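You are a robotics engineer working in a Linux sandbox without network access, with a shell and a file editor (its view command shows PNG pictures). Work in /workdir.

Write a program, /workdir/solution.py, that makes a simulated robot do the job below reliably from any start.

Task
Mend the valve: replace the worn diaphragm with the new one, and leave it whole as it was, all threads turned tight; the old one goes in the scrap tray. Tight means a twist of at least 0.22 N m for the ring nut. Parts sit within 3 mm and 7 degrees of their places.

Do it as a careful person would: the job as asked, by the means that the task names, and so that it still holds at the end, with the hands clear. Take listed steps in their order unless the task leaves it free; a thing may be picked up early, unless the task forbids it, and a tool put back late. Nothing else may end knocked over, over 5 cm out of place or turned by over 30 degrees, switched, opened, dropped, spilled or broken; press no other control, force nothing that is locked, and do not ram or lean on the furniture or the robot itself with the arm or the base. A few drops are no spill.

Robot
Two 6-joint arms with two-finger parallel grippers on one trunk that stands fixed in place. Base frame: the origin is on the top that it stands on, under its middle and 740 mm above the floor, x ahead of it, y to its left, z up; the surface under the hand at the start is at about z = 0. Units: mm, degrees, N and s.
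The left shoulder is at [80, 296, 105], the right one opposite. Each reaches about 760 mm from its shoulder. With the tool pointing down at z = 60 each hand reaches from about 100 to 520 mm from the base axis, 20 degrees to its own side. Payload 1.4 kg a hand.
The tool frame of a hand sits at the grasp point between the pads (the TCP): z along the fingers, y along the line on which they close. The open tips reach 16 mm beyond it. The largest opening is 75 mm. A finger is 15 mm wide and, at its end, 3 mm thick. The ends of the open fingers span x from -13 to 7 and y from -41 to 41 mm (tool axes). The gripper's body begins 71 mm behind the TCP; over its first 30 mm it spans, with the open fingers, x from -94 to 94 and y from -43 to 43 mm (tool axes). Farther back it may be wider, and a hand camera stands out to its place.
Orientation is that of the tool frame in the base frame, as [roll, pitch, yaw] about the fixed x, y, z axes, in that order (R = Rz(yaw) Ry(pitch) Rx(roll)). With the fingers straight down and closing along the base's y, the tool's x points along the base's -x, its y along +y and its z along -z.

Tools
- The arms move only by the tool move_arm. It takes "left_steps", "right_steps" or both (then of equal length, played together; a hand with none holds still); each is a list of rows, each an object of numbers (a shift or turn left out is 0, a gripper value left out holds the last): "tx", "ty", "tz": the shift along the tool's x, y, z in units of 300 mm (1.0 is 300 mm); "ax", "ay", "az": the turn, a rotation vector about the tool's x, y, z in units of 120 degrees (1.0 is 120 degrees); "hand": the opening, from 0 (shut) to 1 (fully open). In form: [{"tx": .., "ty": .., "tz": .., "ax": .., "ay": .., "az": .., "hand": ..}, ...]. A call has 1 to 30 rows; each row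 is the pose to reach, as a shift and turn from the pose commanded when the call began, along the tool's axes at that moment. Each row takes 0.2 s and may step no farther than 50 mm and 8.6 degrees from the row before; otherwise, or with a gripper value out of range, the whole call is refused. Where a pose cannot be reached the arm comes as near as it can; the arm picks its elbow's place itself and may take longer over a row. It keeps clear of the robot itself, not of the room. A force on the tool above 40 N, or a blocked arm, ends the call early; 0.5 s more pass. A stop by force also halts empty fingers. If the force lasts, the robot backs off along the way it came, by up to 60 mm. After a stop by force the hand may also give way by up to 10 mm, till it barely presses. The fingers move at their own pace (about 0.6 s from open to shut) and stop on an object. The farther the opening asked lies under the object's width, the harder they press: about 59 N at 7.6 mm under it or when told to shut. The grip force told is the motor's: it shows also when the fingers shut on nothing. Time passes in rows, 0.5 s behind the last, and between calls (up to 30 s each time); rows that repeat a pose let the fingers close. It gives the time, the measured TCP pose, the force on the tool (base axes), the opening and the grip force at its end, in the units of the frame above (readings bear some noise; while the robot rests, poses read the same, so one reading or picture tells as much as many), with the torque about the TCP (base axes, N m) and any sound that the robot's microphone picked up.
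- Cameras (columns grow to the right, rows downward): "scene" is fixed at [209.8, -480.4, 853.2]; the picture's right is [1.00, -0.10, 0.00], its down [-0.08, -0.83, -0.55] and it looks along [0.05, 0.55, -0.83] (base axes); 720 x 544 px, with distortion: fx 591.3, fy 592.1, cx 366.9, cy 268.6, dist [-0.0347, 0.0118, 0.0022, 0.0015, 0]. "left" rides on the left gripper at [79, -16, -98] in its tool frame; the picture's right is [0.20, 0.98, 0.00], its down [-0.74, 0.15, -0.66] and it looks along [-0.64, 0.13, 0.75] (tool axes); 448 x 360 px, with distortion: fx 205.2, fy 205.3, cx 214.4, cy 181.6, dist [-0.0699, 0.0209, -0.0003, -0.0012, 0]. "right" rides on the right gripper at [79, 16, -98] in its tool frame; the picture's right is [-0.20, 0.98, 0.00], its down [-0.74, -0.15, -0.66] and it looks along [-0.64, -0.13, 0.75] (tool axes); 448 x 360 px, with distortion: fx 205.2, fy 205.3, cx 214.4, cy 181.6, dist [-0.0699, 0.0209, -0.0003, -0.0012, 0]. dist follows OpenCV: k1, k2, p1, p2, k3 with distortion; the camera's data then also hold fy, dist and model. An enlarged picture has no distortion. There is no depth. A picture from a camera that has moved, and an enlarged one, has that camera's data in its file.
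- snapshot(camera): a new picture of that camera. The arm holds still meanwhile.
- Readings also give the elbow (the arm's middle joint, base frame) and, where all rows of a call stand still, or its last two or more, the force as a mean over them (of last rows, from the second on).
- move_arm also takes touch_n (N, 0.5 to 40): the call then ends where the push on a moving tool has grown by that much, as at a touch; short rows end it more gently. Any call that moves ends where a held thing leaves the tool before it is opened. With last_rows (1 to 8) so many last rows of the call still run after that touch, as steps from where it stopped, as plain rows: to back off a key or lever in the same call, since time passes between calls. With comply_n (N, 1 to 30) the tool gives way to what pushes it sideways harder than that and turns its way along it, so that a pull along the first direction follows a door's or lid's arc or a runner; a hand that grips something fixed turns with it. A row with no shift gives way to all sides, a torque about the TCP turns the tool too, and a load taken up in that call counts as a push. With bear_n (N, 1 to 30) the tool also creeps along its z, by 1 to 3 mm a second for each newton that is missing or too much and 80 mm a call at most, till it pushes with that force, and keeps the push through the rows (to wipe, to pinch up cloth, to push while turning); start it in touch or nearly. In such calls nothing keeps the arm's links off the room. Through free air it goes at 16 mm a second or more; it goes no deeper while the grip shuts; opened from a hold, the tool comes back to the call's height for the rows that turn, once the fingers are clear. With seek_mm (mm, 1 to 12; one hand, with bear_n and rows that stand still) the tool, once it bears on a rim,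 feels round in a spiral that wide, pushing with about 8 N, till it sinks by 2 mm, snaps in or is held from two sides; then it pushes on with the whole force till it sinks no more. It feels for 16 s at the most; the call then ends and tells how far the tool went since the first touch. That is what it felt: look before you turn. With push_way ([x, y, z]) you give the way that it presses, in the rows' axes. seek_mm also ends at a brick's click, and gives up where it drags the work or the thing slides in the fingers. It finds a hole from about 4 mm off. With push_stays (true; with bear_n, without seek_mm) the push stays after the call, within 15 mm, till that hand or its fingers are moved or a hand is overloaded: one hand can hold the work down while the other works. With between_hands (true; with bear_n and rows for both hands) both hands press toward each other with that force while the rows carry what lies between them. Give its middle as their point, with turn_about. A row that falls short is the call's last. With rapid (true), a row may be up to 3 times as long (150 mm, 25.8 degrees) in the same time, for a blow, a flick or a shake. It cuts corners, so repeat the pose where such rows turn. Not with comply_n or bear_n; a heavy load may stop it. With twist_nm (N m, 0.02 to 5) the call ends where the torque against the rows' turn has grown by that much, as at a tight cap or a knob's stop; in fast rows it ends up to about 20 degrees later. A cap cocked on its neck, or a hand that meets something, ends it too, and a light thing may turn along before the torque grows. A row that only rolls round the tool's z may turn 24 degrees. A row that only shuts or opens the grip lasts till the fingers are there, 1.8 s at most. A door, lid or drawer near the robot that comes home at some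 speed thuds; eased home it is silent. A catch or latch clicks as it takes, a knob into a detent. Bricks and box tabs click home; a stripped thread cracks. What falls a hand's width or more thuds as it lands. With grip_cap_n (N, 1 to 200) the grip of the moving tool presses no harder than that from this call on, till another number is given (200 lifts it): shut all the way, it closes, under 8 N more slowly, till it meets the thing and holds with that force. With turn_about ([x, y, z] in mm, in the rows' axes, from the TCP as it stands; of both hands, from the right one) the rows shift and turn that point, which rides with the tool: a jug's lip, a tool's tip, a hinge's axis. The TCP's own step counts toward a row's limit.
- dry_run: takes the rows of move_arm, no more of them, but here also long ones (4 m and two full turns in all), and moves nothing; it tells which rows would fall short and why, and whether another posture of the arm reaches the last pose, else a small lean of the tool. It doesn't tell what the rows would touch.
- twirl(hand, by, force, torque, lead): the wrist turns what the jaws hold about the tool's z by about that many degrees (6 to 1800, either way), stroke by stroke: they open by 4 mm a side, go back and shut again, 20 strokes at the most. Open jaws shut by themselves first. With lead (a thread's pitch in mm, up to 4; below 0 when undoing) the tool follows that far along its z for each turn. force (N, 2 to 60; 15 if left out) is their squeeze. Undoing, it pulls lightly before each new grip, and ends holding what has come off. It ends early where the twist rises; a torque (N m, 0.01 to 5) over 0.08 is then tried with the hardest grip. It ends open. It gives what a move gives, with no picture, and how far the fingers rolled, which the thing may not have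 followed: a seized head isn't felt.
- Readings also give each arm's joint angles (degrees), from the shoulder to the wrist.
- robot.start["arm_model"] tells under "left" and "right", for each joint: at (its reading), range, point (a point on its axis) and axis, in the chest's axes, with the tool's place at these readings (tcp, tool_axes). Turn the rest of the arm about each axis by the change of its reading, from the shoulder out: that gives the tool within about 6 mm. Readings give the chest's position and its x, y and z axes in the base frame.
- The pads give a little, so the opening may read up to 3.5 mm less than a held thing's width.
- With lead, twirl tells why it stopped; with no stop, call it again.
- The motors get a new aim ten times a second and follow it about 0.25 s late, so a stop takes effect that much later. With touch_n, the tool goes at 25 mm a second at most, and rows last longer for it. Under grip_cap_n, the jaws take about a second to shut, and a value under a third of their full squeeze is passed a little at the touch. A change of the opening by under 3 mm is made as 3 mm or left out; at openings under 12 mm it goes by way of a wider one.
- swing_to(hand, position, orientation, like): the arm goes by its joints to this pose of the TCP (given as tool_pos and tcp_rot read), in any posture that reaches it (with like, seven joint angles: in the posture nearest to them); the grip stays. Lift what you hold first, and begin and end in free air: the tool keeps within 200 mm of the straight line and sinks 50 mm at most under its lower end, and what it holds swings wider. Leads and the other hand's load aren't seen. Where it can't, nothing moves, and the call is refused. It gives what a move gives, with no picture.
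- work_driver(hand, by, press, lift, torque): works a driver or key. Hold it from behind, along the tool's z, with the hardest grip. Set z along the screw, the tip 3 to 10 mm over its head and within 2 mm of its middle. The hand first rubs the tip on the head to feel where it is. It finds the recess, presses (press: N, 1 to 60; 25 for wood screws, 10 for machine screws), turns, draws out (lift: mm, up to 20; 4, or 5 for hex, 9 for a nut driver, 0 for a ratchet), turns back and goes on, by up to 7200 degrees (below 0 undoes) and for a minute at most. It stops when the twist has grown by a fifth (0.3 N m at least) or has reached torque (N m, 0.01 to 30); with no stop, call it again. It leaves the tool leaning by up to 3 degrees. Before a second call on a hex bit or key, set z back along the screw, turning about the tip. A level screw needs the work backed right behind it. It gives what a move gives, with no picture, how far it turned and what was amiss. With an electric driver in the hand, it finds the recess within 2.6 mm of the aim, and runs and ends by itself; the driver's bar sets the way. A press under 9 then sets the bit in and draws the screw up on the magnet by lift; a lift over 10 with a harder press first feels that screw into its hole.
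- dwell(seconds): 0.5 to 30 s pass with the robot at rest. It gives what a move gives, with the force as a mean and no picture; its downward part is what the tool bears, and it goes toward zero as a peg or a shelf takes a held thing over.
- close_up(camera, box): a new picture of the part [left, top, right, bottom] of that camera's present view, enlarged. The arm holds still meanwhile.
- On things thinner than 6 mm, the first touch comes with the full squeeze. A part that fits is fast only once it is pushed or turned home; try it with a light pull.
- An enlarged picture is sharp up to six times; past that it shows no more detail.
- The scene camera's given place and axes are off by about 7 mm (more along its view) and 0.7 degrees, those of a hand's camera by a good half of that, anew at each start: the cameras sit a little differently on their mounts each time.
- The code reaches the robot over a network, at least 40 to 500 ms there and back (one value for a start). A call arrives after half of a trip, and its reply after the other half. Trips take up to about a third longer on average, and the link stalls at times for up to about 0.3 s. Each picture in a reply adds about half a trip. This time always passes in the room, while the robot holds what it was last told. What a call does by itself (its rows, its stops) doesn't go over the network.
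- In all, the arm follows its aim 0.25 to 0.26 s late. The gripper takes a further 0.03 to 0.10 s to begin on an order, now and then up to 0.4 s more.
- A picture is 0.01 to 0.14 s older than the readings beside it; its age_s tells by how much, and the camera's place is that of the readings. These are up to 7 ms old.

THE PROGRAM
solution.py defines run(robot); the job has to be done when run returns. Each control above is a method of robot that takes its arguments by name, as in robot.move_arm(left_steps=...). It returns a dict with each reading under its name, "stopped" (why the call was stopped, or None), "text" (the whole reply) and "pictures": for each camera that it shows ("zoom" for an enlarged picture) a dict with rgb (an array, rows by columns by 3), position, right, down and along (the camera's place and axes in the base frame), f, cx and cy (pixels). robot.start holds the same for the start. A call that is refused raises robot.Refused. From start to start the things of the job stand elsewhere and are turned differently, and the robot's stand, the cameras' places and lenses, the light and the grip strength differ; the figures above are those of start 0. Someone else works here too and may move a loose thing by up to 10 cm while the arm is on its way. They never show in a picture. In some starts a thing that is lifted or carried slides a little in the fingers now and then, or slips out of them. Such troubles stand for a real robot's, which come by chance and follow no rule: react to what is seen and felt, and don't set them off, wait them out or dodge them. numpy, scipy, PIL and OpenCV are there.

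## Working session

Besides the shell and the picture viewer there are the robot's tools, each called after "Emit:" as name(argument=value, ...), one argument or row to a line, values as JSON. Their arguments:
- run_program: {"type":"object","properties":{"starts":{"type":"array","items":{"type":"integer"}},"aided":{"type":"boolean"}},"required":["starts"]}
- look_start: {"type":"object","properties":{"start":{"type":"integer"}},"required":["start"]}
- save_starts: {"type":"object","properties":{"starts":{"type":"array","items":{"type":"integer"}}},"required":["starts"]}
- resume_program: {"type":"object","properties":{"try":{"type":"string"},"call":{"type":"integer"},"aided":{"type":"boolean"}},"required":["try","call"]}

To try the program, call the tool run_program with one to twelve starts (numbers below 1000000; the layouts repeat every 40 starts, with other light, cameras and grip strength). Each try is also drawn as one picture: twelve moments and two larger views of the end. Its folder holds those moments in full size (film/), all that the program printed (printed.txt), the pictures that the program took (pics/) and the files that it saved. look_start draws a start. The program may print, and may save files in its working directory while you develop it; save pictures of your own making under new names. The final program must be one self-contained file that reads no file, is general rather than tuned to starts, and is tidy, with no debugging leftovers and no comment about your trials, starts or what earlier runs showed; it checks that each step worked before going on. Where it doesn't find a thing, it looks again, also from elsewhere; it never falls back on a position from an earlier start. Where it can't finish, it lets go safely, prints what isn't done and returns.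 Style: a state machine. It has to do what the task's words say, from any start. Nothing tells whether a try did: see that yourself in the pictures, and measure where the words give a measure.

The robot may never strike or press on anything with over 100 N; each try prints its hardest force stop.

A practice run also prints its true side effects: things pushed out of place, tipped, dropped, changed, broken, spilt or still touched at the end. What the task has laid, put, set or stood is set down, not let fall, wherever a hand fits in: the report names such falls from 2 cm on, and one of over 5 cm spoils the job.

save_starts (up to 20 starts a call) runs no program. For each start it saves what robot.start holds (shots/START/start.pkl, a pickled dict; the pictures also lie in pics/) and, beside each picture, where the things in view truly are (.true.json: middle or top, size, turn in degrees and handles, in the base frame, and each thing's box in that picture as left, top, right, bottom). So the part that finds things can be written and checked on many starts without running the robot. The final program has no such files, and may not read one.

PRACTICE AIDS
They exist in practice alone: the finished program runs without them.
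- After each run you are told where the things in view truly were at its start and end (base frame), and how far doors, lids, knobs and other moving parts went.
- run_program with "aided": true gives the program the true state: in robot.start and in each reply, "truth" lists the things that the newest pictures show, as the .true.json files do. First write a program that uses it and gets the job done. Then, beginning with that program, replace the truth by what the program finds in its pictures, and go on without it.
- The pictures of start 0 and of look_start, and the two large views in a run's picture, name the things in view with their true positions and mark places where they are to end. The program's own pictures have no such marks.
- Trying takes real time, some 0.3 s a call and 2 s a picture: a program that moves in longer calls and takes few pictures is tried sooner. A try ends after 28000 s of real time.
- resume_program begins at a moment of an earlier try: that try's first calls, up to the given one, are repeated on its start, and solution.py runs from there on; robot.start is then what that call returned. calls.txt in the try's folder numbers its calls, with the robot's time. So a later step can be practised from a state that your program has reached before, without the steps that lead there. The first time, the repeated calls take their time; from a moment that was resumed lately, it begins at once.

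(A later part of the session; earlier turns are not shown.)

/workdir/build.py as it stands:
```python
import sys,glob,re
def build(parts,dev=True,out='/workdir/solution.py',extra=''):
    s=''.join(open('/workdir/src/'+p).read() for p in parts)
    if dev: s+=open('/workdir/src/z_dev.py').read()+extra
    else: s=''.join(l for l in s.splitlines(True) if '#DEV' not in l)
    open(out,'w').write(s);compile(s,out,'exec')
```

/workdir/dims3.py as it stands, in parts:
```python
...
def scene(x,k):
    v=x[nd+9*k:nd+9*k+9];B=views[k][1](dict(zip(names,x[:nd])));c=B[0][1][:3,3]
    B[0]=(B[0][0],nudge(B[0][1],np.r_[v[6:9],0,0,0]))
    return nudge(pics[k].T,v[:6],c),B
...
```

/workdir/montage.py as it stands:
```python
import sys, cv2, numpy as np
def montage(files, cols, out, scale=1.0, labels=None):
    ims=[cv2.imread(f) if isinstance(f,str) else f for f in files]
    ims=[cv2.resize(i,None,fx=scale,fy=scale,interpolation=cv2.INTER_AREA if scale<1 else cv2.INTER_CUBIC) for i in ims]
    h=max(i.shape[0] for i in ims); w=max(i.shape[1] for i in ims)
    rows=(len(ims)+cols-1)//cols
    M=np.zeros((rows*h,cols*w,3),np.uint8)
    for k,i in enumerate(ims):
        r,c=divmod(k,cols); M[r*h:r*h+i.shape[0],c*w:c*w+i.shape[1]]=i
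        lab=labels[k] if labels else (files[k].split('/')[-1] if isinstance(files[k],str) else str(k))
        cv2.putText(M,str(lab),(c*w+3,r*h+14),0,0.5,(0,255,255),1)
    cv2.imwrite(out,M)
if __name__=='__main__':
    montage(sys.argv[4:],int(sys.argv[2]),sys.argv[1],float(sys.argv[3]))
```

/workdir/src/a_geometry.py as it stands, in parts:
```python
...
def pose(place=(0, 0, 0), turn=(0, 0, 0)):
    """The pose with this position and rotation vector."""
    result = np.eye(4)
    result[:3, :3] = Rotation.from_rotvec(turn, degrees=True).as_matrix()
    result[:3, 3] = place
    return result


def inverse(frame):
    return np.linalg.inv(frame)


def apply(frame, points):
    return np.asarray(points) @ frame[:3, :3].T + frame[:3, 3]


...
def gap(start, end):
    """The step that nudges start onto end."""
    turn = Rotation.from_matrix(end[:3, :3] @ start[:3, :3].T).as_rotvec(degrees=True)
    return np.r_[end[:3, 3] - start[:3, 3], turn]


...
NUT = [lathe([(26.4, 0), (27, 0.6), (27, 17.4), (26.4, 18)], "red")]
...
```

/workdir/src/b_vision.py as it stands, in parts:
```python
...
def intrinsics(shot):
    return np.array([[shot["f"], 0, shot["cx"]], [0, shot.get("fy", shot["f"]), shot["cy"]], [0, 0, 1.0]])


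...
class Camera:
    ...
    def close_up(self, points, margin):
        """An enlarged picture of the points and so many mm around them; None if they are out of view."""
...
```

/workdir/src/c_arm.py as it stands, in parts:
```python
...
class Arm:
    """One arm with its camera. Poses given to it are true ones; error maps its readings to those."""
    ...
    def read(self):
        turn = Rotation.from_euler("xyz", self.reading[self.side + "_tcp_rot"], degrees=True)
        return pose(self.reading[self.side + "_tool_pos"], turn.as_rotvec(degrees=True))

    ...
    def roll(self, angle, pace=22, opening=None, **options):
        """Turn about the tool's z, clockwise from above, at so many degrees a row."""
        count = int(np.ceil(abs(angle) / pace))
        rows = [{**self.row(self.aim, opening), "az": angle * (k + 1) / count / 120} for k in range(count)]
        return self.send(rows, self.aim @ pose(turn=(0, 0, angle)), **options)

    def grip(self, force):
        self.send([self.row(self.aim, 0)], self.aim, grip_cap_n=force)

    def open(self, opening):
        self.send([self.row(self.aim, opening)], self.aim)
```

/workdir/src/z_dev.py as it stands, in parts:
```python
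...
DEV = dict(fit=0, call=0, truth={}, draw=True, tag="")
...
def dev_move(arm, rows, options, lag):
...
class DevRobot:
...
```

```bash
cd /workdir && python3 lay.py; tail -30 runs/016_start30/printed.txt | cut -c1-330; ls runs/016_start30 runs/016_start30/pics | head -60
```

```text
0 [310.0, 100.0] dia [318.0, 217.0, 13.0] tray [370.0, -230.0, 16.0] leaf [528.0, 212.0] -71.0 gap v 146 d 100 t 197
1 [310.0, 100.0] dia [240.0, -72.0, 13.0] tray [309.0, -184.0, 16.0] leaf [638.0, -16.0] -103.0 gap v 249 d 279 t 186
2 [310.0, -150.0] dia [424.0, -264.0, 13.0] tray [370.0, -480.0, 16.0] leaf [617.0, -185.0] -86.0 gap v 207 d 102 t 170
3 [260.0, -200.0] dia [217.0, -481.0, 13.0] tray [303.0, -357.0, 16.0] leaf [537.0, -268.0] -90.0 gap v 180 d 224 t 138
4 [310.0, 200.0] dia [372.0, 75.0, 13.0] tray [370.0, -130.0, 16.0] leaf [568.0, 63.0] -91.0 gap v 164 d 100 t 98
5 [310.0, -150.0] dia [291.0, -360.0, 13.0] tray [370.0, -480.0, 16.0] leaf [519.0, -116.0] -84.0 gap v 115 d 156 t 90
6 [160.0, -150.0] dia [173.0, -31.0, 13.0] tray [220.0, -480.0, 16.0] leaf [448.0, -116.0] -102.0 gap v 178 d 190 t 51
7 [310.0, 200.0] dia [97.0, 130.0, 13.0] tray [370.0, -130.0, 16.0] leaf [610.0, 89.0] -95.0 gap v 212 d 418 t 123
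8 [310.0, 0.0] dia [191.0, 74.0, 13.0] tray [248.0, -173.0, 16.0] leaf [536.0, -65.0] -110.0 gap v 138 d 275 t 137
9 [210.0, -100.0] dia [285.0, -277.0, 13.0] tray [270.0, -430.0, 16.0] leaf [509.0, -42.0] -72.0 gap v 206 d 189 t 251
10 [310.0, -100.0] dia [290.0, -225.0, 13.0] tray [370.0, -430.0, 16.0] leaf [513.0, -94.0] -95.0 gap v 105 d 114 t 17
11 [310.0, 100.0] dia [242.0, 14.0, 13.0] tray [346.0, -145.0, 16.0] leaf [486.0, 184.0] -89.0 gap v 81 d 150 t 49
12 [310.0, 200.0] dia [187.0, 65.0, 13.0] tray [370.0, -130.0, 16.0] leaf [588.0, 258.0] -92.0 gap v 179 d 298 t 108
13 [310.0, -200.0] dia [190.0, -147.0, 13.0] tray [255.0, -334.0, 16.0] leaf [543.0, -218.0] -70.0 gap v 116 d 211 t 214
14 [310.0, 100.0] dia [139.0, -24.0, 13.0] tray [372.0, -62.0, 16.0] leaf [584.0, 187.0] -80.0 gap v 188 d 378 t 156
15 [260.0, -200.0] dia [214.0, -334.0, 13.0] tray [347.0, -311.0, 16.0] leaf [537.0, -104.0] -90.0 gap v 180 d 226 t 94
16 [310.0, 100.0] dia [362.0, -119.0, 13.0] tray [240.0, -98.0, 16.0] leaf [612.0, 174.0] -105.0 gap v 176 d 69 t 192
17 [260.0, -200.0] dia [330.0, -396.0, 13.0] tray [320.0, -530.0, 16.0] leaf [582.0, -280.0] -94.0 gap v 230 d 147 t 147
18 [260.0, -200.0] dia [309.0, -377.0, 13.0] tray [196.0, -395.0, 16.0] leaf [544.0, -205.0] -83.0 gap v 185 d 158 t 272
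19 [310.0, -150.0] dia [277.0, -453.0, 13.0] tray [393.0, -253.0, 16.0] leaf [635.0, -159.0] -91.0 gap v 229 d 256 t 144
20 [310.0, 200.0] dia [336.0, 57.0, 13.0] tray [370.0, -130.0, 16.0] leaf [598.0, 80.0] -92.0 gap v 196 d 165 t 124
21 [210.0, -100.0] dia [147.0, -239.0, 13.0] tray [270.0, -430.0, 16.0] leaf [499.0, -102.0] -107.0 gap v 180 d 200 t 27
22 [310.0, 100.0] dia [180.0, -134.0, 13.0] tray [336.0, -95.0, 16.0] leaf [598.0, 87.0] -89.0 gap v 191 d 325 t 169
23 [310.0, -200.0] dia [395.0, -407.0, 13.0] tray [263.0, -414.0, 16.0] leaf [601.0, -254.0] -90.0 gap v 194 d 110 t 242
24 [310.0, 200.0] dia [142.0, 46.0, 13.0] tray [256.0, -90.0, 16.0] leaf [590.0, 214.0] -109.0 gap v 164 d 272 t 120
25 [310.0, 100.0] dia [413.0, -33.0, 13.0] tray [246.0, -177.0, 16.0] leaf [643.0, 40.0] -85.0 gap v 230 d 139 t 318
26 [310.0, -150.0] dia [219.0, -188.0, 13.0] tray [329.0, -343.0, 16.0] leaf [540.0, -222.0] -96.0 gap v 140 d 226 t 101
27 [310.0, -150.0] dia [365.0, -350.0, 13.0] tray [370.0, -480.0, 16.0] leaf [649.0, -178.0] -84.0 gap v 238 d 204 t 213
28 [260.0, -100.0] dia [346.0, -276.0, 13.0] tray [320.0, -430.0, 16.0] leaf [536.0, -168.0] -91.0 gap v 181 d 92 t 115
29 [310.0, 200.0] dia [218.0, 84.0, 13.0] tray [214.0, -72.0, 16.0] leaf [593.0, 240.0] -108.0 gap v 160 d 212 t 168
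30 [310.0, 200.0] dia [251.0, 59.0, 13.0] tray [370.0, -130.0, 16.0] leaf [584.0, 189.0] -96.0 gap v 177 d 221 t 83
31 [310.0, 200.0] dia [206.0, -68.0, 13.0] tray [203.0, 49.0, 16.0] leaf [594.0, 269.0] -73.0 gap v 195 d 373 t 342
32 [310.0, -150.0] dia [378.0, -450.0, 13.0] tray [362.0, -316.0, 16.0] leaf [620.0, -281.0] -92.0 gap v 218 d 139 t 160
33 [310.0, 100.0] dia [395.0, 135.0, 13.0] tray [370.0, -230.0, 16.0] leaf [583.0, 60.0] -102.0 gap v 179 d 103 t 52
34 [310.0, 200.0] dia [291.0, 38.0, 13.0] tray [370.0, -130.0, 16.0] leaf [632.0, 111.0] -93.0 gap v 230 d 240 t 153
35 [210.0, -150.0] dia [107.0, -97.0, 13.0] tray [274.0, -338.0, 16.0] leaf [516.0, -103.0] -83.0 gap v 213 d 309 t 172
36 [310.0, 100.0] dia [207.0, 91.0, 13.0] tray [370.0, -230.0, 16.0] leaf [490.0, 128.0] -86.0 gap v 85 d 188 t 48
37 [310.0, 100.0] dia [213.0, -82.0, 13.0] tray [335.0, -132.0, 16.0] leaf [618.0, -14.0] -104.0 gap v 230 d 280 t 150
38 [310.0, -150.0] dia [370.0, -80.0, 13.0] tray [304.0, -346.0, 16.0] leaf [570.0, -126.0] -79.0 gap v 163 d 91 t 207
39 [310.0, 200.0] dia [233.0, 83.0, 13.0] tray [370.0, -130.0, 16.0] leaf [500.0, 287.0] -92.0 gap v 90 d 163 t 19
#331 [489] l roll n11 : at [311.1 200.2  85.7] lag [-2.1  0.  -1.  -0.1  0.1  1. ] F [5.5, -1.2, 2.4] M [0.02, 0.06, -0.04] w 69.8 g 0.1  
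centre [311.14 200.21  85.7 ] tilt 0.5435922151547459
#332 [491] l grip n1 {'grip_cap_n': 18}: at [311.  200.4  86. ] lag [-2.  -0.2 -1.3 -0.1  0.2  0.9] F [3.2, -1.5, 1.5] M [0.02, 0.09, -0.02] w 53.3 g 16.2  
        TRUTH ring nut ([310.0, 200.0, 74.0], 0) -90.0
#333 [494] l roll n5 {'twist_nm': 0.2}: at [309.8 199.2  86.2] lag [-0.8  1.  -1.5  0.6  0.4 -0.7] F [-3.1, 0.0, 0.5] M [0.2, 0.14, 0.1] w 53.3 g 16.0  
#334 [496] l roll n5 {'twist_nm': 0.2}: at [309.1 199.8  86.1] lag [-0.1  0.4 -1.4  0.8  0.4 -0.4] F [-4.3, 0.9, 0.3] M [0.13, -0.08, 0.1] w 53.3 g 15.4  
#335 [497] l roll n5 {'twist_nm': 0.2}: at [309.4 200.5  85. ] lag [-0.4 -0.3 -0.3 -0.2 -0.6 -0.4] F [1.7, -0.3, 1.2] M [-0.13, -0.13, 0.12] w 53.3 g 15.6  
#336 [499] l roll n5 {'twist_nm': 0.2}: at [309.6 201.4  84. ] lag [-0.6 -1.2  0.7 -0.3 -0.7 -0.2] F [2.0, -1.7, 0.0] M [-0.26, -0.22, 0.15] w 53.3 g 16.1  
#338 [501] l open n1 : at [310.1 201.3  84.5] lag [-1.1 -1.1  0.2 -0.2 -0.5  0.2] F [2.7, -2.1, 0.5] M [0.02, 0.03, 0.04] w 70.1 g 0.1  
#339 [504] l roll n10 : at [312.  199.2  87. ] lag [-3.   1.  -2.3 -0.2  0.3  1. ] F [3.4, -0.5, 0.5] M [-0.06, -0.03, -0.05] w 70.1 g 0.1  
centre [312.03 199.21  87.  ] tilt 0.8406079416953958
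#340 [505] l settle n1 : at [307.6 200.8  82.4] lag [ 0.1  0.  -1.2 -0.3 -0.3  0.8] F [3.3, -1.6, 0.9] M [-0.04, 0.05, -0.01] w 70.1 g 0.1  
#341 [506] l settle n1 : at [307.9 200.6  82.3] lag [ 2.1 -0.7 -0.5 -0.3 -0.3  0.8] F [-0.9, -0.3, -0.3] M [-0.04, 0.05, 0.0] w 70.1 g 0.0  
#342 [508] l grip n1 {'grip_cap_n': 18}: at [310.7 200.   82. ] lag [-0.7 -0.1 -0.2 -0.2  0.3  0.6] F [-2.5, -0.6, -1.0] M [-0.03, -0.15, 0.06] w 53.6 g 15.4  
        TRUTH ring nut ([310.0, 200.0, 73.0], 0) 51.0
#343 [510] l roll n5 {'twist_nm': 0.2}: at [309.9 199.   82.4] lag [ 0.1  0.9 -0.6  0.6  0.7 -0.6] F [-0.4, -1.2, 0.1] M [0.27, 0.2, 0.11] w 53.6 g 16.0  
#344 [512] l roll n5 {'twist_nm': 0.2}: at [309.5 199.5  82.2] lag [ 0.5  0.4 -0.4  0.7  0.2 -0.3] F [0.4, 0.3, -0.8] M [-0.2, 0.01, 0.09] w 53.6 g 15.3  
#345 [513] l roll n5 {'twist_nm': 0.2}: at [309.6 200.4  81.5] lag [ 0.4 -0.5  0.3  0.2 -0.8 -0.7] F [2.8, -2.5, 0.2] M [0.04, -0.29, 0.14] w 53.6 g 15.5  
#346 [515] l roll n5 {'twist_nm': 0.2}: at [309.4 200.7  80.7] lag [ 0.6 -0.8  1.1 -0.1 -0.5 -0.3] F [4.1, -1.0, -0.3] M [-0.17, -0.02, 0.1] w 53.6 g 15.8  
#348 [517] l open n1 : at [309.4 200.7  80.6] lag [ 0.6 -0.8  1.2 -0.1 -0.5 -0.2] F [1.6, -0.4, 0.5] M [-0.06, 0.03, 0.08] w 69.8 g 0.0  
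#349 [520] l roll n10 : at [311.5 199.5  82.1] lag [-1.5  0.4 -0.3 -0.1  0.   1. ] F [5.7, -0.9, 1.4] M [0.0, 0.04, -0.03] w 69.8 g 0.1  
centre [311.53 199.51  82.1 ] tilt 0.5397473623193605
#350 [521] l settle n1 : at [310.6 200.1  83.4] lag [-2.1  0.4 -0.7 -0.1  0.3  0.9] F [2.0, -0.6, 0.4] M [-0.02, 0.02, 0.04] w 69.8 g 0.0  
#351 [523] l grip n1 {'grip_cap_n': 18}: at [310.7 200.4  83.1] lag [-2.2  0.1 -0.4 -0.1  0.4  0.7] F [3.0, -1.2, 1.3] M [0.09, 0.17, -0.06] w 53.9 g 15.2  
#352 [525] l roll n5 {'twist_nm': 0.2}: at [310.1 199.7  83.3] lag [-1.6  0.8 -0.6  0.5  0.8 -0.9] F [-2.9, -0.3, -0.5] M [0.18, 0.15, 0.1] w 53.9 g 15.3  
        TRUTH ring nut ([310.0, 200.0, 72.0], 0) 138.0
#353 [527] l roll n5 {'twist_nm': 0.2}: at [309.5 199.7  83.3] lag [-1.   0.8 -0.6  0.7  0.6 -0.2] F [-0.9, 0.6, 0.7] M [-0.05, -0.03, 0.08] w 53.9 g 14.6  
#354 [529] l roll n5 {'twist_nm': 0.2}: at [309.3 200.   82.4] lag [-0.8  0.5  0.3  0.  -0.7 -0.3] F [3.6, -2.0, -0.3] M [0.11, -0.22, 0.06] w 53.9 g 15.1  
#355 [531] l roll n5 {'twist_nm': 0.2}: at [308.5 200.   81.5] lag [  0.    0.5   1.2   0.4  -1.  -17.8] F [0.1, 0.4, 0.5] M [0.04, 0.15, -0.04] w 53.3 g 15.5 STOP stopped in row 5 (left hand): the torque grew by the amount asked; the commanded pose is now the measured one 
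STOPPED 6
runs/016_start30:
calls.txt
film
film.png
fit001.pkl
fit001_sight.jpg
fit002.pkl
fit002_sight.jpg
pics
printed.txt
solution.py

runs/016_start30/pics:
330_scene.json
330_scene.png
331_left.json
331_left.png
332_right.json
332_right.png
333_zoom.json
333_zoom.png
336_zoom.json
336_zoom.png
338_zoom.json
338_zoom.png
348_zoom.json
348_zoom.png
357_zoom.json
357_zoom.png
366_zoom.json
366_zoom.png
374_zoom.json
374_zoom.png
383_zoom.json
383_zoom.png
393_zoom.json
393_zoom.png
403_zoom.json
403_zoom.png
```

View /workdir/view/m.png

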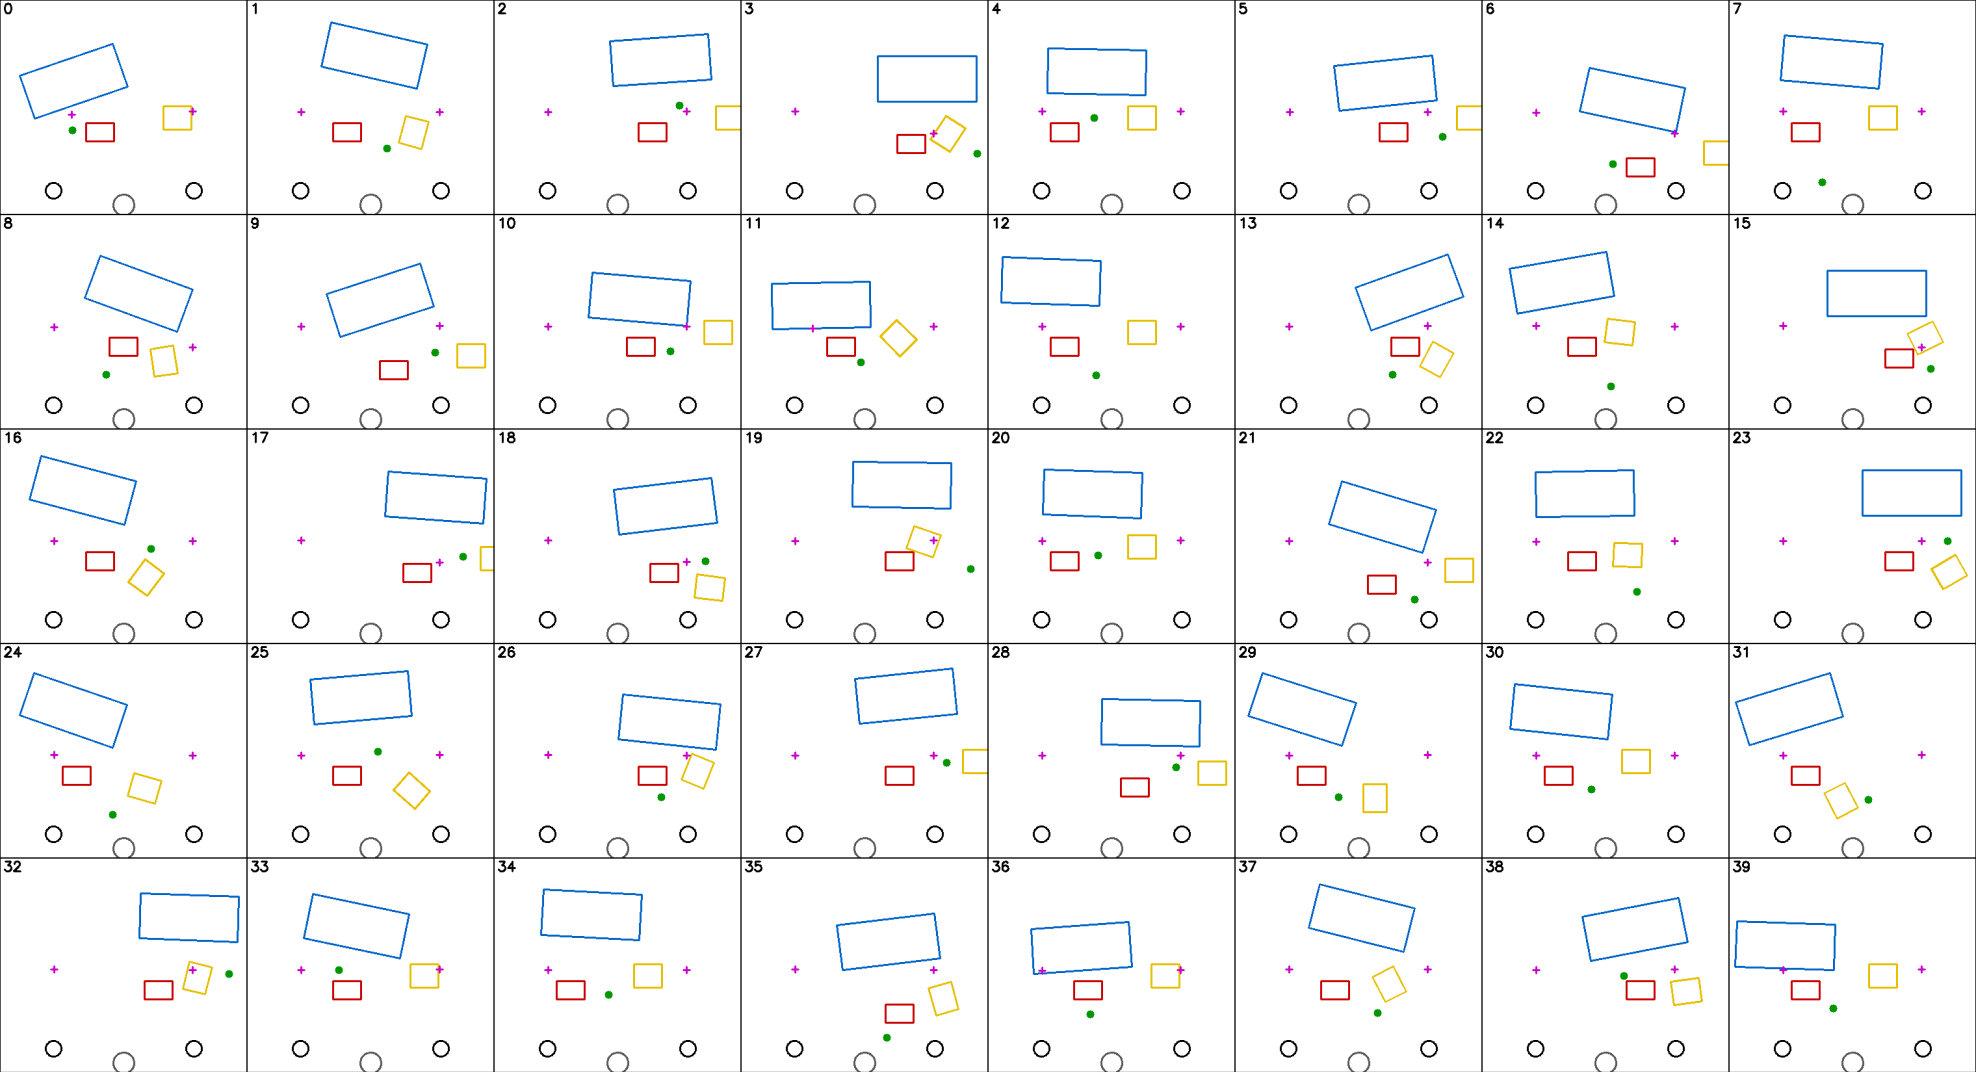

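View /workdir/start0/pics/000_scene.png

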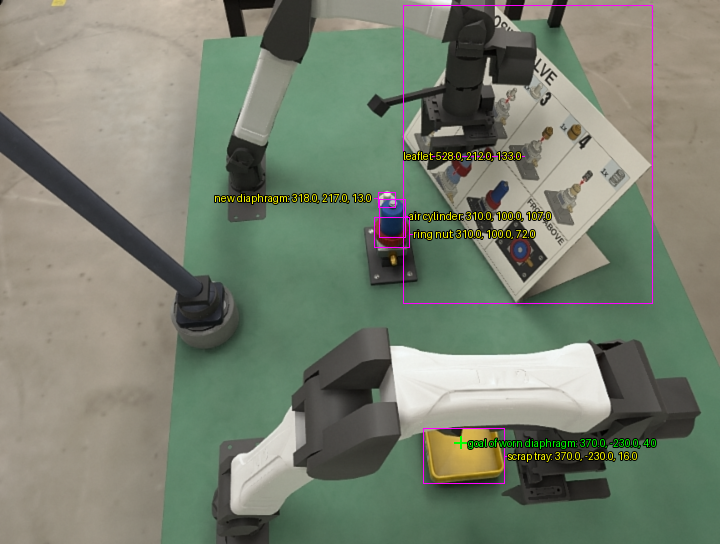

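```bash
cd /workdir && cat > exp5.py <<'EOF'

def run(robot):
    DEV['call']=355
    robot=DevRobot(robot)
    a=Arm(robot,'left');scene=Camera(robot,'scene');V=pose((310,200,0))
    def scn():
        r=robot.close_up(camera='scene',box=box)
        n=[t for t in r['truth'] if t['name']=='ring nut']
        print('   NUT',n[0]['yaw'] if n else None,n[0]['centre'] if n else None,'j',a.reading['left_joint angles'][-1],'yaw',a.reading['left_tcp_rot'][2])
    px=cv2.projectPoints(apply(inverse(scene.place),[[310,200,72.]]),np.zeros(3),np.zeros(3),intrinsics(scene.lens),np.array(scene.lens['dist'],float))[0][0,0]
    box=[int(px[0]-40),int(px[1]-40),int(px[0]+40),int(px[1]+40)]
    scn()
    def turn(d):
        aim=a.aim@pose(turn=(0,0,d))
        a.reading=robot.move_arm(left_steps=[{'az':d/120},{'az':d/120},{'az':d/120}]);a.aim=aim
        dev_move(a,[1],{},gap(a.read(),aim));scn()
    for k in range(10): turn(2)
    for f in (25,40,60):
        print('FORCE',f)
        a.open(70);a.roll(-40);a.grip(f);scn()
        for k in range(10): turn(2 if f<60 else 4)
EOF
python3 -c "
from build import build
build(['a_geometry.py','b_vision.py','c_arm.py'],extra=open('exp5.py').read())"
```

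```text
(no output)
```

Emit:
resume_program(
  try="016_start30",
  call=355,
  aided=true,
)

```text
start 30: the program ran to its end; ended at 621 s after 96 calls; force stops 0; side effects: dv nut is still touched; dv bonnet is still touched; picture: runs/017_start30/film.png
truly, at the start (base frame, mm): new diaphragm middle [251.0, 59.0, 13.0], turned 116.0 degrees; air cylinder middle [310.0, 200.0, 107.0], turned -90.0 degrees; ring nut middle [310.0, 200.0, 72.0], turned -90.0 degrees; scrap tray top [370.0, -130.0, 4.0], turned -90.0 degrees; scrap tray middle [370.0, -130.0, 16.0], turned -90.0 degrees; leaflet middle [584.0, 189.0, 133.0], turned -96.0 degrees
truly, at the end (base frame, mm): air cylinder middle [310.0, 199.0, 107.0], turned -96.0 degrees; ring nut middle [310.0, 200.0, 72.0], turned 29.0 degrees; worn diaphragm middle [203.0, 75.0, 12.0], turned -157.0 degrees; scrap tray top [370.0, -130.0, 4.0], turned -90.0 degrees; scrap tray middle [370.0, -130.0, 16.0], turned -90.0 degrees; leaflet middle [584.0, 189.0, 133.0], turned -96.0 degrees
79.5] lag [-0.5  0.5  0.7  0.5 -0.1 -6.6] F [2.5, -2.9, 1.2] M [0.05, -0.08, 0.87] w 53.0 g 33.5  
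   NUT 39.0 [310.0, 200.0, 72.0] j -57.7 yaw 94.3
FORCE 60
#428 [599] l open n1 : at [312.9 199.4  79.8] lag [-4.   0.8  0.4  0.6  0.2 -1. ] F [3.4, -0.8, 0.7] M [-0.09, -0.03, 0.09] w 69.8 g 0.1  
#429 [600] l roll n2 : at [307.1 200.2  80.1] lag [ 2.9 -0.2  0.  -0.  -0.1  0.5] F [-5.1, 1.2, -2.7] M [-0.02, 0.01, -0.02] w 69.8 g 0.0  
#430 [602] l grip n1 {'grip_cap_n': 60}: at [309.2 202.2  79.9] lag [ 0.8 -2.2  0.2 -0.6  0.1  0.6] F [-2.4, 1.0, 0.5] M [0.08, -0.28, -0.06] w 53.3 g 53.3  
   NUT 39.0 [310.0, 200.0, 72.0] j -28.1 yaw 127.2
#432 [604] l  n1 : at [309.  201.5  79.9] lag [ 1.  -1.5  0.2 -0.7  0.  -2.9] F [-3.7, 0.8, 0.1] M [0.24, -0.47, 0.37] w 53.3 g 53.8  
   NUT 39.0 [310.0, 200.0, 72.0] j -28.4 yaw 126.7
#434 [606] l  n1 : at [309.1 201.   79.9] lag [ 0.9 -1.   0.2 -0.7 -0.1 -4.8] F [1.1, -0.4, 0.9] M [0.13, -0.25, 0.65] w 53.3 g 53.0  
   NUT 39.0 [310.0, 200.0, 72.0] j -30.3 yaw 124.6
#436 [607] l  n1 : at [309.8 199.9  79.9] lag [ 0.2  0.1  0.2 -0.1  0.1 -3.7] F [1.7, -1.6, 1.1] M [0.19, -0.29, 0.47] w 52.7 g 51.1  
   NUT 39.0 [310.0, 200.0, 72.0] j -34.7 yaw 119.6
#438 [609] l  n1 : at [309.7 199.8  79.9] lag [ 0.3  0.2  0.2 -0.1  0.  -6.5] F [1.8, -1.2, 1.1] M [0.08, -0.37, 0.86] w 52.7 g 50.7  
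   NUT 38.0 [310.0, 200.0, 72.0] j -35.8 yaw 118.4
#440 [611] l  n1 : at [309.8 199.7  79.8] lag [ 0.2  0.3  0.3  0.2  0.1 -7.3] F [3.3, -2.2, 2.6] M [0.1, -0.3, 1.01] w 52.7 g 49.9  
   NUT 36.0 [310.0, 200.0, 72.0] j -38.7 yaw 115.2
#442 [613] l  n1 : at [309.5 200.   79.8] lag [ 0.5 -0.   0.3 -0.1 -0.  -7.7] F [3.1, -2.3, 1.5] M [0.04, -0.27, 1.07] w 52.7 g 50.3  
   NUT 33.0 [310.0, 200.0, 72.0] j -41.9 yaw 111.6
#444 [615] l  n1 : at [309.3 200.   79.8] lag [ 0.7 -0.   0.3  0.  -0.1 -8.3] F [2.0, -2.7, 0.5] M [0.0, -0.49, 1.14] w 52.7 g 50.5  
   NUT 30.0 [310.0, 200.0, 72.0] j -45.0 yaw 108.2
#446 [617] l  n1 : at [309.7 198.8  80.2] lag [ 0.3  1.2 -0.1  0.4  0.  -8.7] F [2.9, -3.2, 1.3] M [0.02, -0.48, 1.23] w 53.0 g 52.1  
   NUT 30.0 [310.0, 200.0, 72.0] j -48.1 yaw 104.6
#448 [618] l  n1 : at [309.8 196.7  80.2] lag [ 0.2  3.3 -0.1  1.1  0.  -7.2] F [3.3, -1.6, 2.8] M [-0.08, 0.06, 1.0] w 53.3 g 53.0  
   NUT 29.0 [310.0, 200.0, 72.0] j -53.1 yaw 99.1
#450 [620] l  n1 : at [309.3 193.8  80.1] lag [ 0.7  6.2  0.   1.5 -0.6 -5.1] F [1.6, -2.8, 2.2] M [-0.29, -0.4, 0.69] w 52.7 g 49.8  
   NUT 29.0 [310.0, 200.0, 72.0] j -58.6 yaw 93.0
```

```bash
cd /workdir && grep -v TRUTH runs/017_start30/printed.txt | paste - - 2>/dev/null | head -0; python3 - <<'EOF'
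import re
t=open('/workdir/runs/017_start30/printed.txt').read().split('\n')
last=''
for l in t:
    if l.startswith('#'):
        m=re.search(r'#(\d+).* l (\S*) .*lag \[(.*?)\] F.* M \[(.*?)\] w (\S+) g (\S+)(.*)',l);last=f"{m[1]} {m[2]} lagz {m[3].split()[-1]} Mz {m[4].split()[-1]} g {m[6]} {m[7]}"
    elif 'NUT' in l or 'FORCE' in l: print(last,l)
EOF
```

```text
    NUT 56.0 [310.0, 200.0, 72.0] j -83.3 yaw 67.1
360  lagz -1.8 Mz 0.14 g 15.3       NUT 56.0 [310.0, 200.0, 72.0] j -83.5 yaw 66.9
362  lagz -3.2 Mz 0.41 g 14.9       NUT 55.0 [310.0, 200.0, 72.0] j -84.3 yaw 66.3
364  lagz -3.8 Mz 0.44 g 15.7       NUT 54.0 [310.0, 200.0, 72.0] j -85.7 yaw 64.9
366  lagz -4.1 Mz 0.48 g 15.5       NUT 53.0 [310.0, 200.0, 72.0] j -87.3 yaw 63.2
368  lagz -3.6 Mz 0.48 g 16.3       NUT 53.0 [310.0, 200.0, 72.0] j -89.8 yaw 60.7
370  lagz -3.5 Mz 0.42 g 17.9       NUT 52.0 [310.0, 200.0, 72.0] j -91.9 yaw 58.6
372  lagz -3.4 Mz 0.43 g 18.4       NUT 52.0 [310.0, 200.0, 72.0] j -94.1 yaw 56.5
374  lagz -3.5 Mz 0.39 g 19.1       NUT 52.0 [310.0, 200.0, 72.0] j -96.1 yaw 54.6
376  lagz -2.6 Mz 0.23 g 18.1       NUT 52.0 [310.0, 200.0, 72.0] j -98.9 yaw 51.7
378  lagz -2.8 Mz 0.27 g 18.2       NUT 52.0 [310.0, 200.0, 72.0] j -100.9 yaw 49.9
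378  lagz -2.8 Mz 0.27 g 18.2    FORCE 25
382 grip lagz 0.1 Mz 0.01 g 20.6       NUT 52.0 [310.0, 200.0, 72.0] j -63.9 yaw 87.3
384  lagz -1.6 Mz 0.18 g 20.8       NUT 52.0 [310.0, 200.0, 72.0] j -64.1 yaw 87.1
386  lagz -3.1 Mz 0.41 g 20.9       NUT 52.0 [310.0, 200.0, 72.0] j -64.4 yaw 86.6
388  lagz -3.7 Mz 0.49 g 26.5       NUT 52.0 [310.0, 200.0, 72.0] j -65.9 yaw 85.2
390  lagz -4.5 Mz 0.59 g 26.3       NUT 50.0 [310.0, 200.0, 72.0] j -67.1 yaw 84.0
392  lagz -4.8 Mz 0.64 g 26.2       NUT 49.0 [310.0, 200.0, 72.0] j -68.8 yaw 82.3
394  lagz -5.3 Mz 0.67 g 26.3       NUT 48.0 [310.0, 200.0, 72.0] j -70.1 yaw 80.8
396  lagz -5.5 Mz 0.77 g 26.4       NUT 46.0 [310.0, 200.0, 72.0] j -72.0 yaw 79.0
398  lagz -6. Mz 0.81 g 26.6       NUT 45.0 [310.0, 200.0, 72.0] j -73.4 yaw 77.5
400  lagz -5.7 Mz 0.74 g 27.5       NUT 44.0 [310.0, 200.0, 72.0] j -75.7 yaw 75.2
402  lagz -4.4 Mz 0.59 g 26.7       NUT 44.0 [310.0, 200.0, 72.0] j -78.8 yaw 71.9
402  lagz -4.4 Mz 0.59 g 26.7    FORCE 40
406 grip lagz 0.8 Mz -0.09 g 35.8       NUT 44.0 [310.0, 200.0, 72.0] j -45.9 yaw 106.9
408  lagz -1.1 Mz 0.16 g 36.0       NUT 44.0 [310.0, 200.0, 72.0] j -46.0 yaw 106.8
410  lagz -2. Mz 0.22 g 35.5       NUT 44.0 [310.0, 200.0, 72.0] j -47.0 yaw 105.7
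412  lagz -2.3 Mz 0.24 g 34.3       NUT 44.0 [310.0, 200.0, 72.0] j -48.5 yaw 104.0
414  lagz -3.2 Mz 0.37 g 34.0       NUT 44.0 [310.0, 200.0, 72.0] j -49.6 yaw 102.9
416  lagz -4.6 Mz 0.59 g 33.5       NUT 44.0 [310.0, 200.0, 72.0] j -50.1 yaw 102.3
418  lagz -5.5 Mz 0.78 g 33.5       NUT 44.0 [310.0, 200.0, 72.0] j -51.1 yaw 101.2
420  lagz -6.3 Mz 0.87 g 33.7       NUT 44.0 [310.0, 200.0, 72.0] j -52.3 yaw 100.0
422  lagz -6.5 Mz 0.84 g 34.0       NUT 43.0 [310.0, 200.0, 72.0] j -54.1 yaw 98.2
424  lagz -6.2 Mz 0.88 g 33.7       NUT 41.0 [310.0, 200.0, 72.0] j -56.2 yaw 95.9
426  lagz -6.6 Mz 0.87 g 33.5       NUT 39.0 [310.0, 200.0, 72.0] j -57.7 yaw 94.3
426  lagz -6.6 Mz 0.87 g 33.5    FORCE 60
430 grip lagz 0.6 Mz -0.06 g 53.3       NUT 39.0 [310.0, 200.0, 72.0] j -28.1 yaw 127.2
432  lagz -2.9 Mz 0.37 g 53.8       NUT 39.0 [310.0, 200.0, 72.0] j -28.4 yaw 126.7
434  lagz -4.8 Mz 0.65 g 53.0       NUT 39.0 [310.0, 200.0, 72.0] j -30.3 yaw 124.6
436  lagz -3.7 Mz 0.47 g 51.1       NUT 39.0 [310.0, 200.0, 72.0] j -34.7 yaw 119.6
438  lagz -6.5 Mz 0.86 g 50.7       NUT 38.0 [310.0, 200.0, 72.0] j -35.8 yaw 118.4
440  lagz -7.3 Mz 1.01 g 49.9       NUT 36.0 [310.0, 200.0, 72.0] j -38.7 yaw 115.2
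442  lagz -7.7 Mz 1.07 g 50.3       NUT 33.0 [310.0, 200.0, 72.0] j -41.9 yaw 111.6
444  lagz -8.3 Mz 1.14 g 50.5       NUT 30.0 [310.0, 200.0, 72.0] j -45.0 yaw 108.2
446  lagz -8.7 Mz 1.23 g 52.1       NUT 30.0 [310.0, 200.0, 72.0] j -48.1 yaw 104.6
448  lagz -7.2 Mz 1.0 g 53.0       NUT 29.0 [310.0, 200.0, 72.0] j -53.1 yaw 99.1
450  lagz -5.1 Mz 0.69 g 49.8       NUT 29.0 [310.0, 200.0, 72.0] j -58.6 yaw 93.0
```

```bash
cd /workdir && cat dims3.py; grep -n "def fitdims" -A45 vis0.py; cat fr.py | head -40; ls runs/015_start30; grep -h "error" runs/01[0-6]*/printed.txt | head -60
```

```text
from vis0 import *
import vis0
from montage import montage
np.set_printoptions(suppress=True,precision=2,linewidth=200)
COL.update({"table":((-0.31,-0.236,-0.1),(0.05,0.04,0.35)),"dark":((0.0,-0.05,-0.75),(0.07,0.07,0.4)),"steel":((-0.03,-0.06,0.15),(0.08,0.06,0.4)),"white":((0.04,-0.08,0.62),(0.04,0.04,0.2)),"red":((1.1,-0.2,-0.6),(0.3,0.2,0.5)),"blue":((-0.62,0.54,-0.55),(0.25,0.15,0.5)),"brown":((0.4,-0.53,-0.55),(0.07,0.12,0.3)),"brass":((0.15,-1.1,-0.2),(0.15,0.35,0.5))})
d='runs/011_start30/pics/'
D=dict(rd=17,td=6,rs=7,hs=24,rt=5,rp=14,cb=.5,hp=20,rc=12,o0=15,o1=17.5,ro=14.3,rb=7,rcol=22,hc=68.5,rct=21,rh=3,zf=62)
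names=list(D);nd=len(names)
def dia(d,k): return [lathe([(d['rd'],0),(d['rd'],d['td'])],k),lathe([(d['rs'],d['td']),(d['rs'],d['hs']),(d['rt'],26)],k)]
def pis(d): return [lathe([(d['rp']-d['cb'],0),(d['rp'],d['cb']),(d['rp'],d['hp']),(d['rc'],22)],'brass'),lathe([(d['rp']+.02,d['o0']),(d['ro'],d['o0']+.7),(d['ro'],d['o1']-.7),(d['rp']+.02,d['o1'])],'dark'),lathe([(10.5,22),(10.5,50)],'steel',use=False)]
def body(d,empty=False): return [block(40,60,-0.5,8,'dark'),block(25,25,30,52,'steel',1.5)]+[lathe([(4.8,8),(4.8,8.8),(2.9,10.4)],'steel',(a*28,b*48),n=16) for a in(-1,1) for b in(-1,1)]+[block(17.5,7.5,8,30,'dark',at=(0,b*22.5)) for b in(-1,1)]+[block(7,12,33,48,'brass',at=(0,-37),use=False)]+[lathe([(d['rcol'],52),(d['rcol'],d['hc']),(d['rct'],70)],'steel')]
views=[('206',lambda d:[(dia(d,'white'),pose([252,59,0])),(dia(d,'brown'),pose([220,38,0]))]),
('183',lambda d:[(pis(d),pose([184,225,0]))]),
('165',lambda d:[(pis(d),pose([311,201,76])),(body(d),pose([310,200,0]))]),
('186',lambda d:[(dia(d,'brown')[1:],pose([310,201,62])),(body(d),pose([310,200,0]))]),
('182',lambda d:[(pis(d),pose([184,225,0]))]),
('164',lambda d:[(pis(d),pose([311,201,76])),(body(d),pose([310,200,0]))]),
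('167',lambda d:[(pis(d),pose([311,201,76])),(body(d),pose([310,200,0]))]),
('188',lambda d:[(dia(d,'brown')[1:],pose([310,201,62])),(body(d),pose([310,200,0]))]),
('209',lambda d:[(body(d),pose([310,200,0]))]),
]
pics=[Pic(load(d+n+'_zoom.png')) for n,_ in views]
def scene(x,k):
    v=x[nd+9*k:nd+9*k+9];B=views[k][1](dict(zip(names,x[:nd])));c=B[0][1][:3,3]
    B[0]=(B[0][0],nudge(B[0][1],np.r_[v[6:9],0,0,0]))
    return nudge(pics[k].T,v[:6],c),B
scene.active=lambda i,k: i<nd or (i-nd)//9==k
x0=np.r_[[D[n] for n in names],np.zeros(9*len(views))]
for k in range(len(views)):
    C,B=scene(x0,k); sh,sc=coarse(pics[k],C,B,150 if k<4 else 45,table_colour(pics[k].rgb)); print(sh.round(1),sc)
    x0[nd+9*k:nd+9*k+3]=-sh
sig=np.r_[np.full(nd,1.),np.tile([5,5,5,1,1,1,.7,.7,.02],4),np.tile([5,5,5,3,3,3,.7,.7,.02],5)]
x,sd,data=fitdims(pics,scene,x0,sig,(20,14,10,8,6,4,3,3),step=4)
for n,v,s in zip(names,x,sd): print(n,round(v,2),round(s,2),end='; ')
print();print(x[nd:].reshape(-1,9).round(2))
montage([draw(p,d[3],d[1],d[2],1 if k<4 else 1.5) for k,(p,d) in enumerate(zip(pics,data))],3,'view/m.png',.9)
128:def fitdims(pics,scene,x0,sig,reaches=(30,20,12,8,5,4,3),step=6,verbose=True):
129-    """scene(x,k)->(C,bodies)"""
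130-    x=np.array(x0,float);sig=np.array(sig,float)
131-    tabs=[getattr(p,'tab',None) if getattr(p,'tab',None) is not None else table_colour(p.rgb) for p in pics]
132-    for reach in reaches:
133-        Hs=np.diag(1/sig**2); data=[]
134-        for k,p in enumerate(pics):
135-            C,B=scene(x,k); S=outline(p,C,B,step); off,q=match(p,S,reach,tabs[k])
136-            def res(x,S=S,k=k,p=p):
137-                C,B=scene(x,k); P=np.zeros((len(S['t']),3))
138-                for b,(ps,T) in enumerate(B):
139-                    for j,pc in enumerate(ps):
140-                        m=(S['body']==b)&(S['piece']==j)
141-                        if m.any(): t=S['t'][m,None];P[m]=apply(T,pc.pts[S['i'][m]]*(1-t)+pc.pts[S['j'][m]]*t)
142-                return ((p.proj(P,C)-S['uv'])*S['n']).sum(1)
143-            J=np.zeros((len(off),len(x)))
144-            for i in range(len(x)):
145-                if getattr(scene,'active',None) and not scene.active(i,k): continue
146-                d=np.zeros(len(x));d[i]=1e-3;J[:,i]=res(x+d)/1e-3
147-            data.append((J,off,q,S))
148-        J=np.vstack([d[0] for d in data]);off=np.concatenate([d[1] for d in data]);q=np.concatenate([d[2] for d in data])
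149-        dx=np.zeros(len(x))
150-        for it in range(12):
151-            r=off-J@dx; c=max(0.8,reach*0.7**it)
152-            w=(q>0.25)*q/(1+(r/c)**2)**2/max(1,c)**2
153-            H=Hs+(J.T*w)@J
154-            dx=np.linalg.solve(H,(J.T*w)@off-Hs@(x-x0))
155-        x+=dx
156-        if verbose: print(reach,len(off),'found %.2f inl %.2f'%((q>0.25).mean(),((q>0.25)&(abs(r)<1.5)).mean()),'med',np.median(abs(r[q>0.25])).round(2))
157-    return x,np.sqrt(np.diag(np.linalg.inv(H))),data
158-def coarse(pic,C,bodies,span,tab,body=None,step=8):
159-    """image shift that best lays the outline on the picture"""
160-    S=outline(pic,C,bodies,step)
161-    if body is not None:
162-        m=np.isin(S['body'],body); S={k:v[m] for k,v in S.items()}
163-    F=feats(pic.im[::2,::2],tab); L=np.array([loglik(F,k) for k in COL]); names=list(COL)
164-    P=np.exp(L-L.max(0)); P/=P.sum(0); P=np.array([cv2.GaussianBlur(p,(0,0),1.2) for p in P])
165-    g=np.arange(-span,span+1,3); D=np.stack(np.meshgrid(g,g),-1).reshape(-1,2)
166-    def at(kinds,xy):
167-        xy=np.round((xy[None]+D[:,None])/2).astype(int)
168-        ok=(xy[...,0]>=0)&(xy[...,0]<P.shape[2])&(xy[...,1]>=0)&(xy[...,1]<P.shape[1])
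169-        return P[np.array([names.index(k) for k in kinds])[None],xy[...,1].clip(0,P.shape[1]-1),xy[...,0].clip(0,P.shape[2]-1)]*ok
170-    sc=(at(S['ins'],S['uv']-4*S['n'])*(0.5*at(S['out'],S['uv']+4*S['n'])+0.5*(1-at(S['ins'],S['uv']+4*S['n'])))).mean(1)
171-    j=sc.argmax(); c=S['P'].mean(0); u=pic.proj(c[None],C)
172-    d=np.linalg.norm(c-C[:3,3]); seen=C[:3,3]+pic.rays(u+D[j],C)[0]*d
173-    return seen-c,sc[j]
from kin import *
import re
np.set_printoptions(suppress=True,precision=2,linewidth=200)
s=pickle.load(open('shots/10/start.pkl','rb'))
K=Kin(s['arm_model']['right'],np.array(s['chest position']))
L=re.findall(r'(\w+) cmd \[(.*?)\]: pos (\[.*?\]) rot (\[.*?\]).*? q (\[.*?\])',open('runs/004_start10/printed.txt').read())
az=np.degrees(np.arctan2(200,250));prev=None;rows=[]
for tag,c,p,r,q in L[6:]:
    c=np.array(c.split(),float);T=np.eye(4);T[:3,3]=eval(p);T[:3,:3]=Rot.from_euler('xyz',eval(r),degrees=True).as_matrix()
    qc=K.ik(tool(c,az,15),eval(q))[0];qr=K.ik(T,eval(q))[0]
    rows.append(np.r_[qc[K.J],qr[K.J]])
    if len(rows)==1: print('fk err',K.fk(eval(q))[0][:3,3]-T[:3,3])
R=np.array(rows)
for k in range(1,len(R)): print(np.diff(R[:,:4],axis=0)[k-1],np.diff(R[:,6:10],axis=0)[k-1],(R[k,:6]-R[k,6:]))
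calls.txt
film
film.png
fit001.pkl
fit001_calibrate.jpg
fit002.pkl
fit002_sight.jpg
fit003.pkl
fit003_calibrate.jpg
fit004.pkl
fit004_look.jpg
fit005.pkl
fit005_look.jpg
fit006.pkl
fit006_look.jpg
fit007.pkl
fit007_look.jpg
fit008.pkl
fit008_sight.jpg
fit009.pkl
fit009_look.jpg
fit010.pkl
fit010_sight.jpg
fit011.pkl
fit011_sight.jpg
fit012.pkl
fit012_sight.jpg
fit013.pkl
fit013_look.jpg
fit014.pkl
fit014_look.jpg
fit015.pkl
fit015_look.jpg
fit016.pkl
fit016_look.jpg
fit017.pkl
fit017_look.jpg
fit018.pkl
fit018_sight.jpg
fit019.pkl
fit019_look.jpg
fit020.pkl
fit020_sight.jpg
fit021.pkl
fit021_sight.jpg
fit022.pkl
fit022_sight.jpg
fit023.pkl
fit023_look.jpg
fit024.pkl
fit024_look.jpg
pics
printed.txt
solution.py
     error [-3.33 -3.59  3.52  1.32 -1.55 -0.92]
     error [-3.07 -3.1   3.09  1.44 -1.63 -0.94]
     error [-2.88 -2.01  2.93  1.31 -1.65 -0.82]
     error [-3.23 -2.68  3.21  1.27 -1.77 -0.83]
     error [ 0.04 -1.36  1.96  1.17 -1.34 -0.82]
     error [-1.37 -2.45  2.81  1.43 -1.67 -0.89]
     error [-1.3  -0.89  3.06  1.47 -1.63 -0.69]
     error [-0.96 -1.45  2.83  1.46 -1.65 -0.7 ]
     error [-1.29 -2.45  2.82  1.57 -1.67 -0.9 ]
     error [-0.67 -0.37  2.31  1.12 -1.15 -0.6 ]
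     error [-0.2  -0.16  2.55  1.16 -1.24 -0.65]
     error [-0.71 -0.55  2.75  1.38 -1.26 -0.62]
     error [-1.51 -1.93  2.67  1.69 -1.6  -0.79]
     error [-0.34 -0.85  2.62  1.11 -1.24 -0.62]
     error [ 0.34 -1.04  1.7   1.15 -1.65 -0.94]
```

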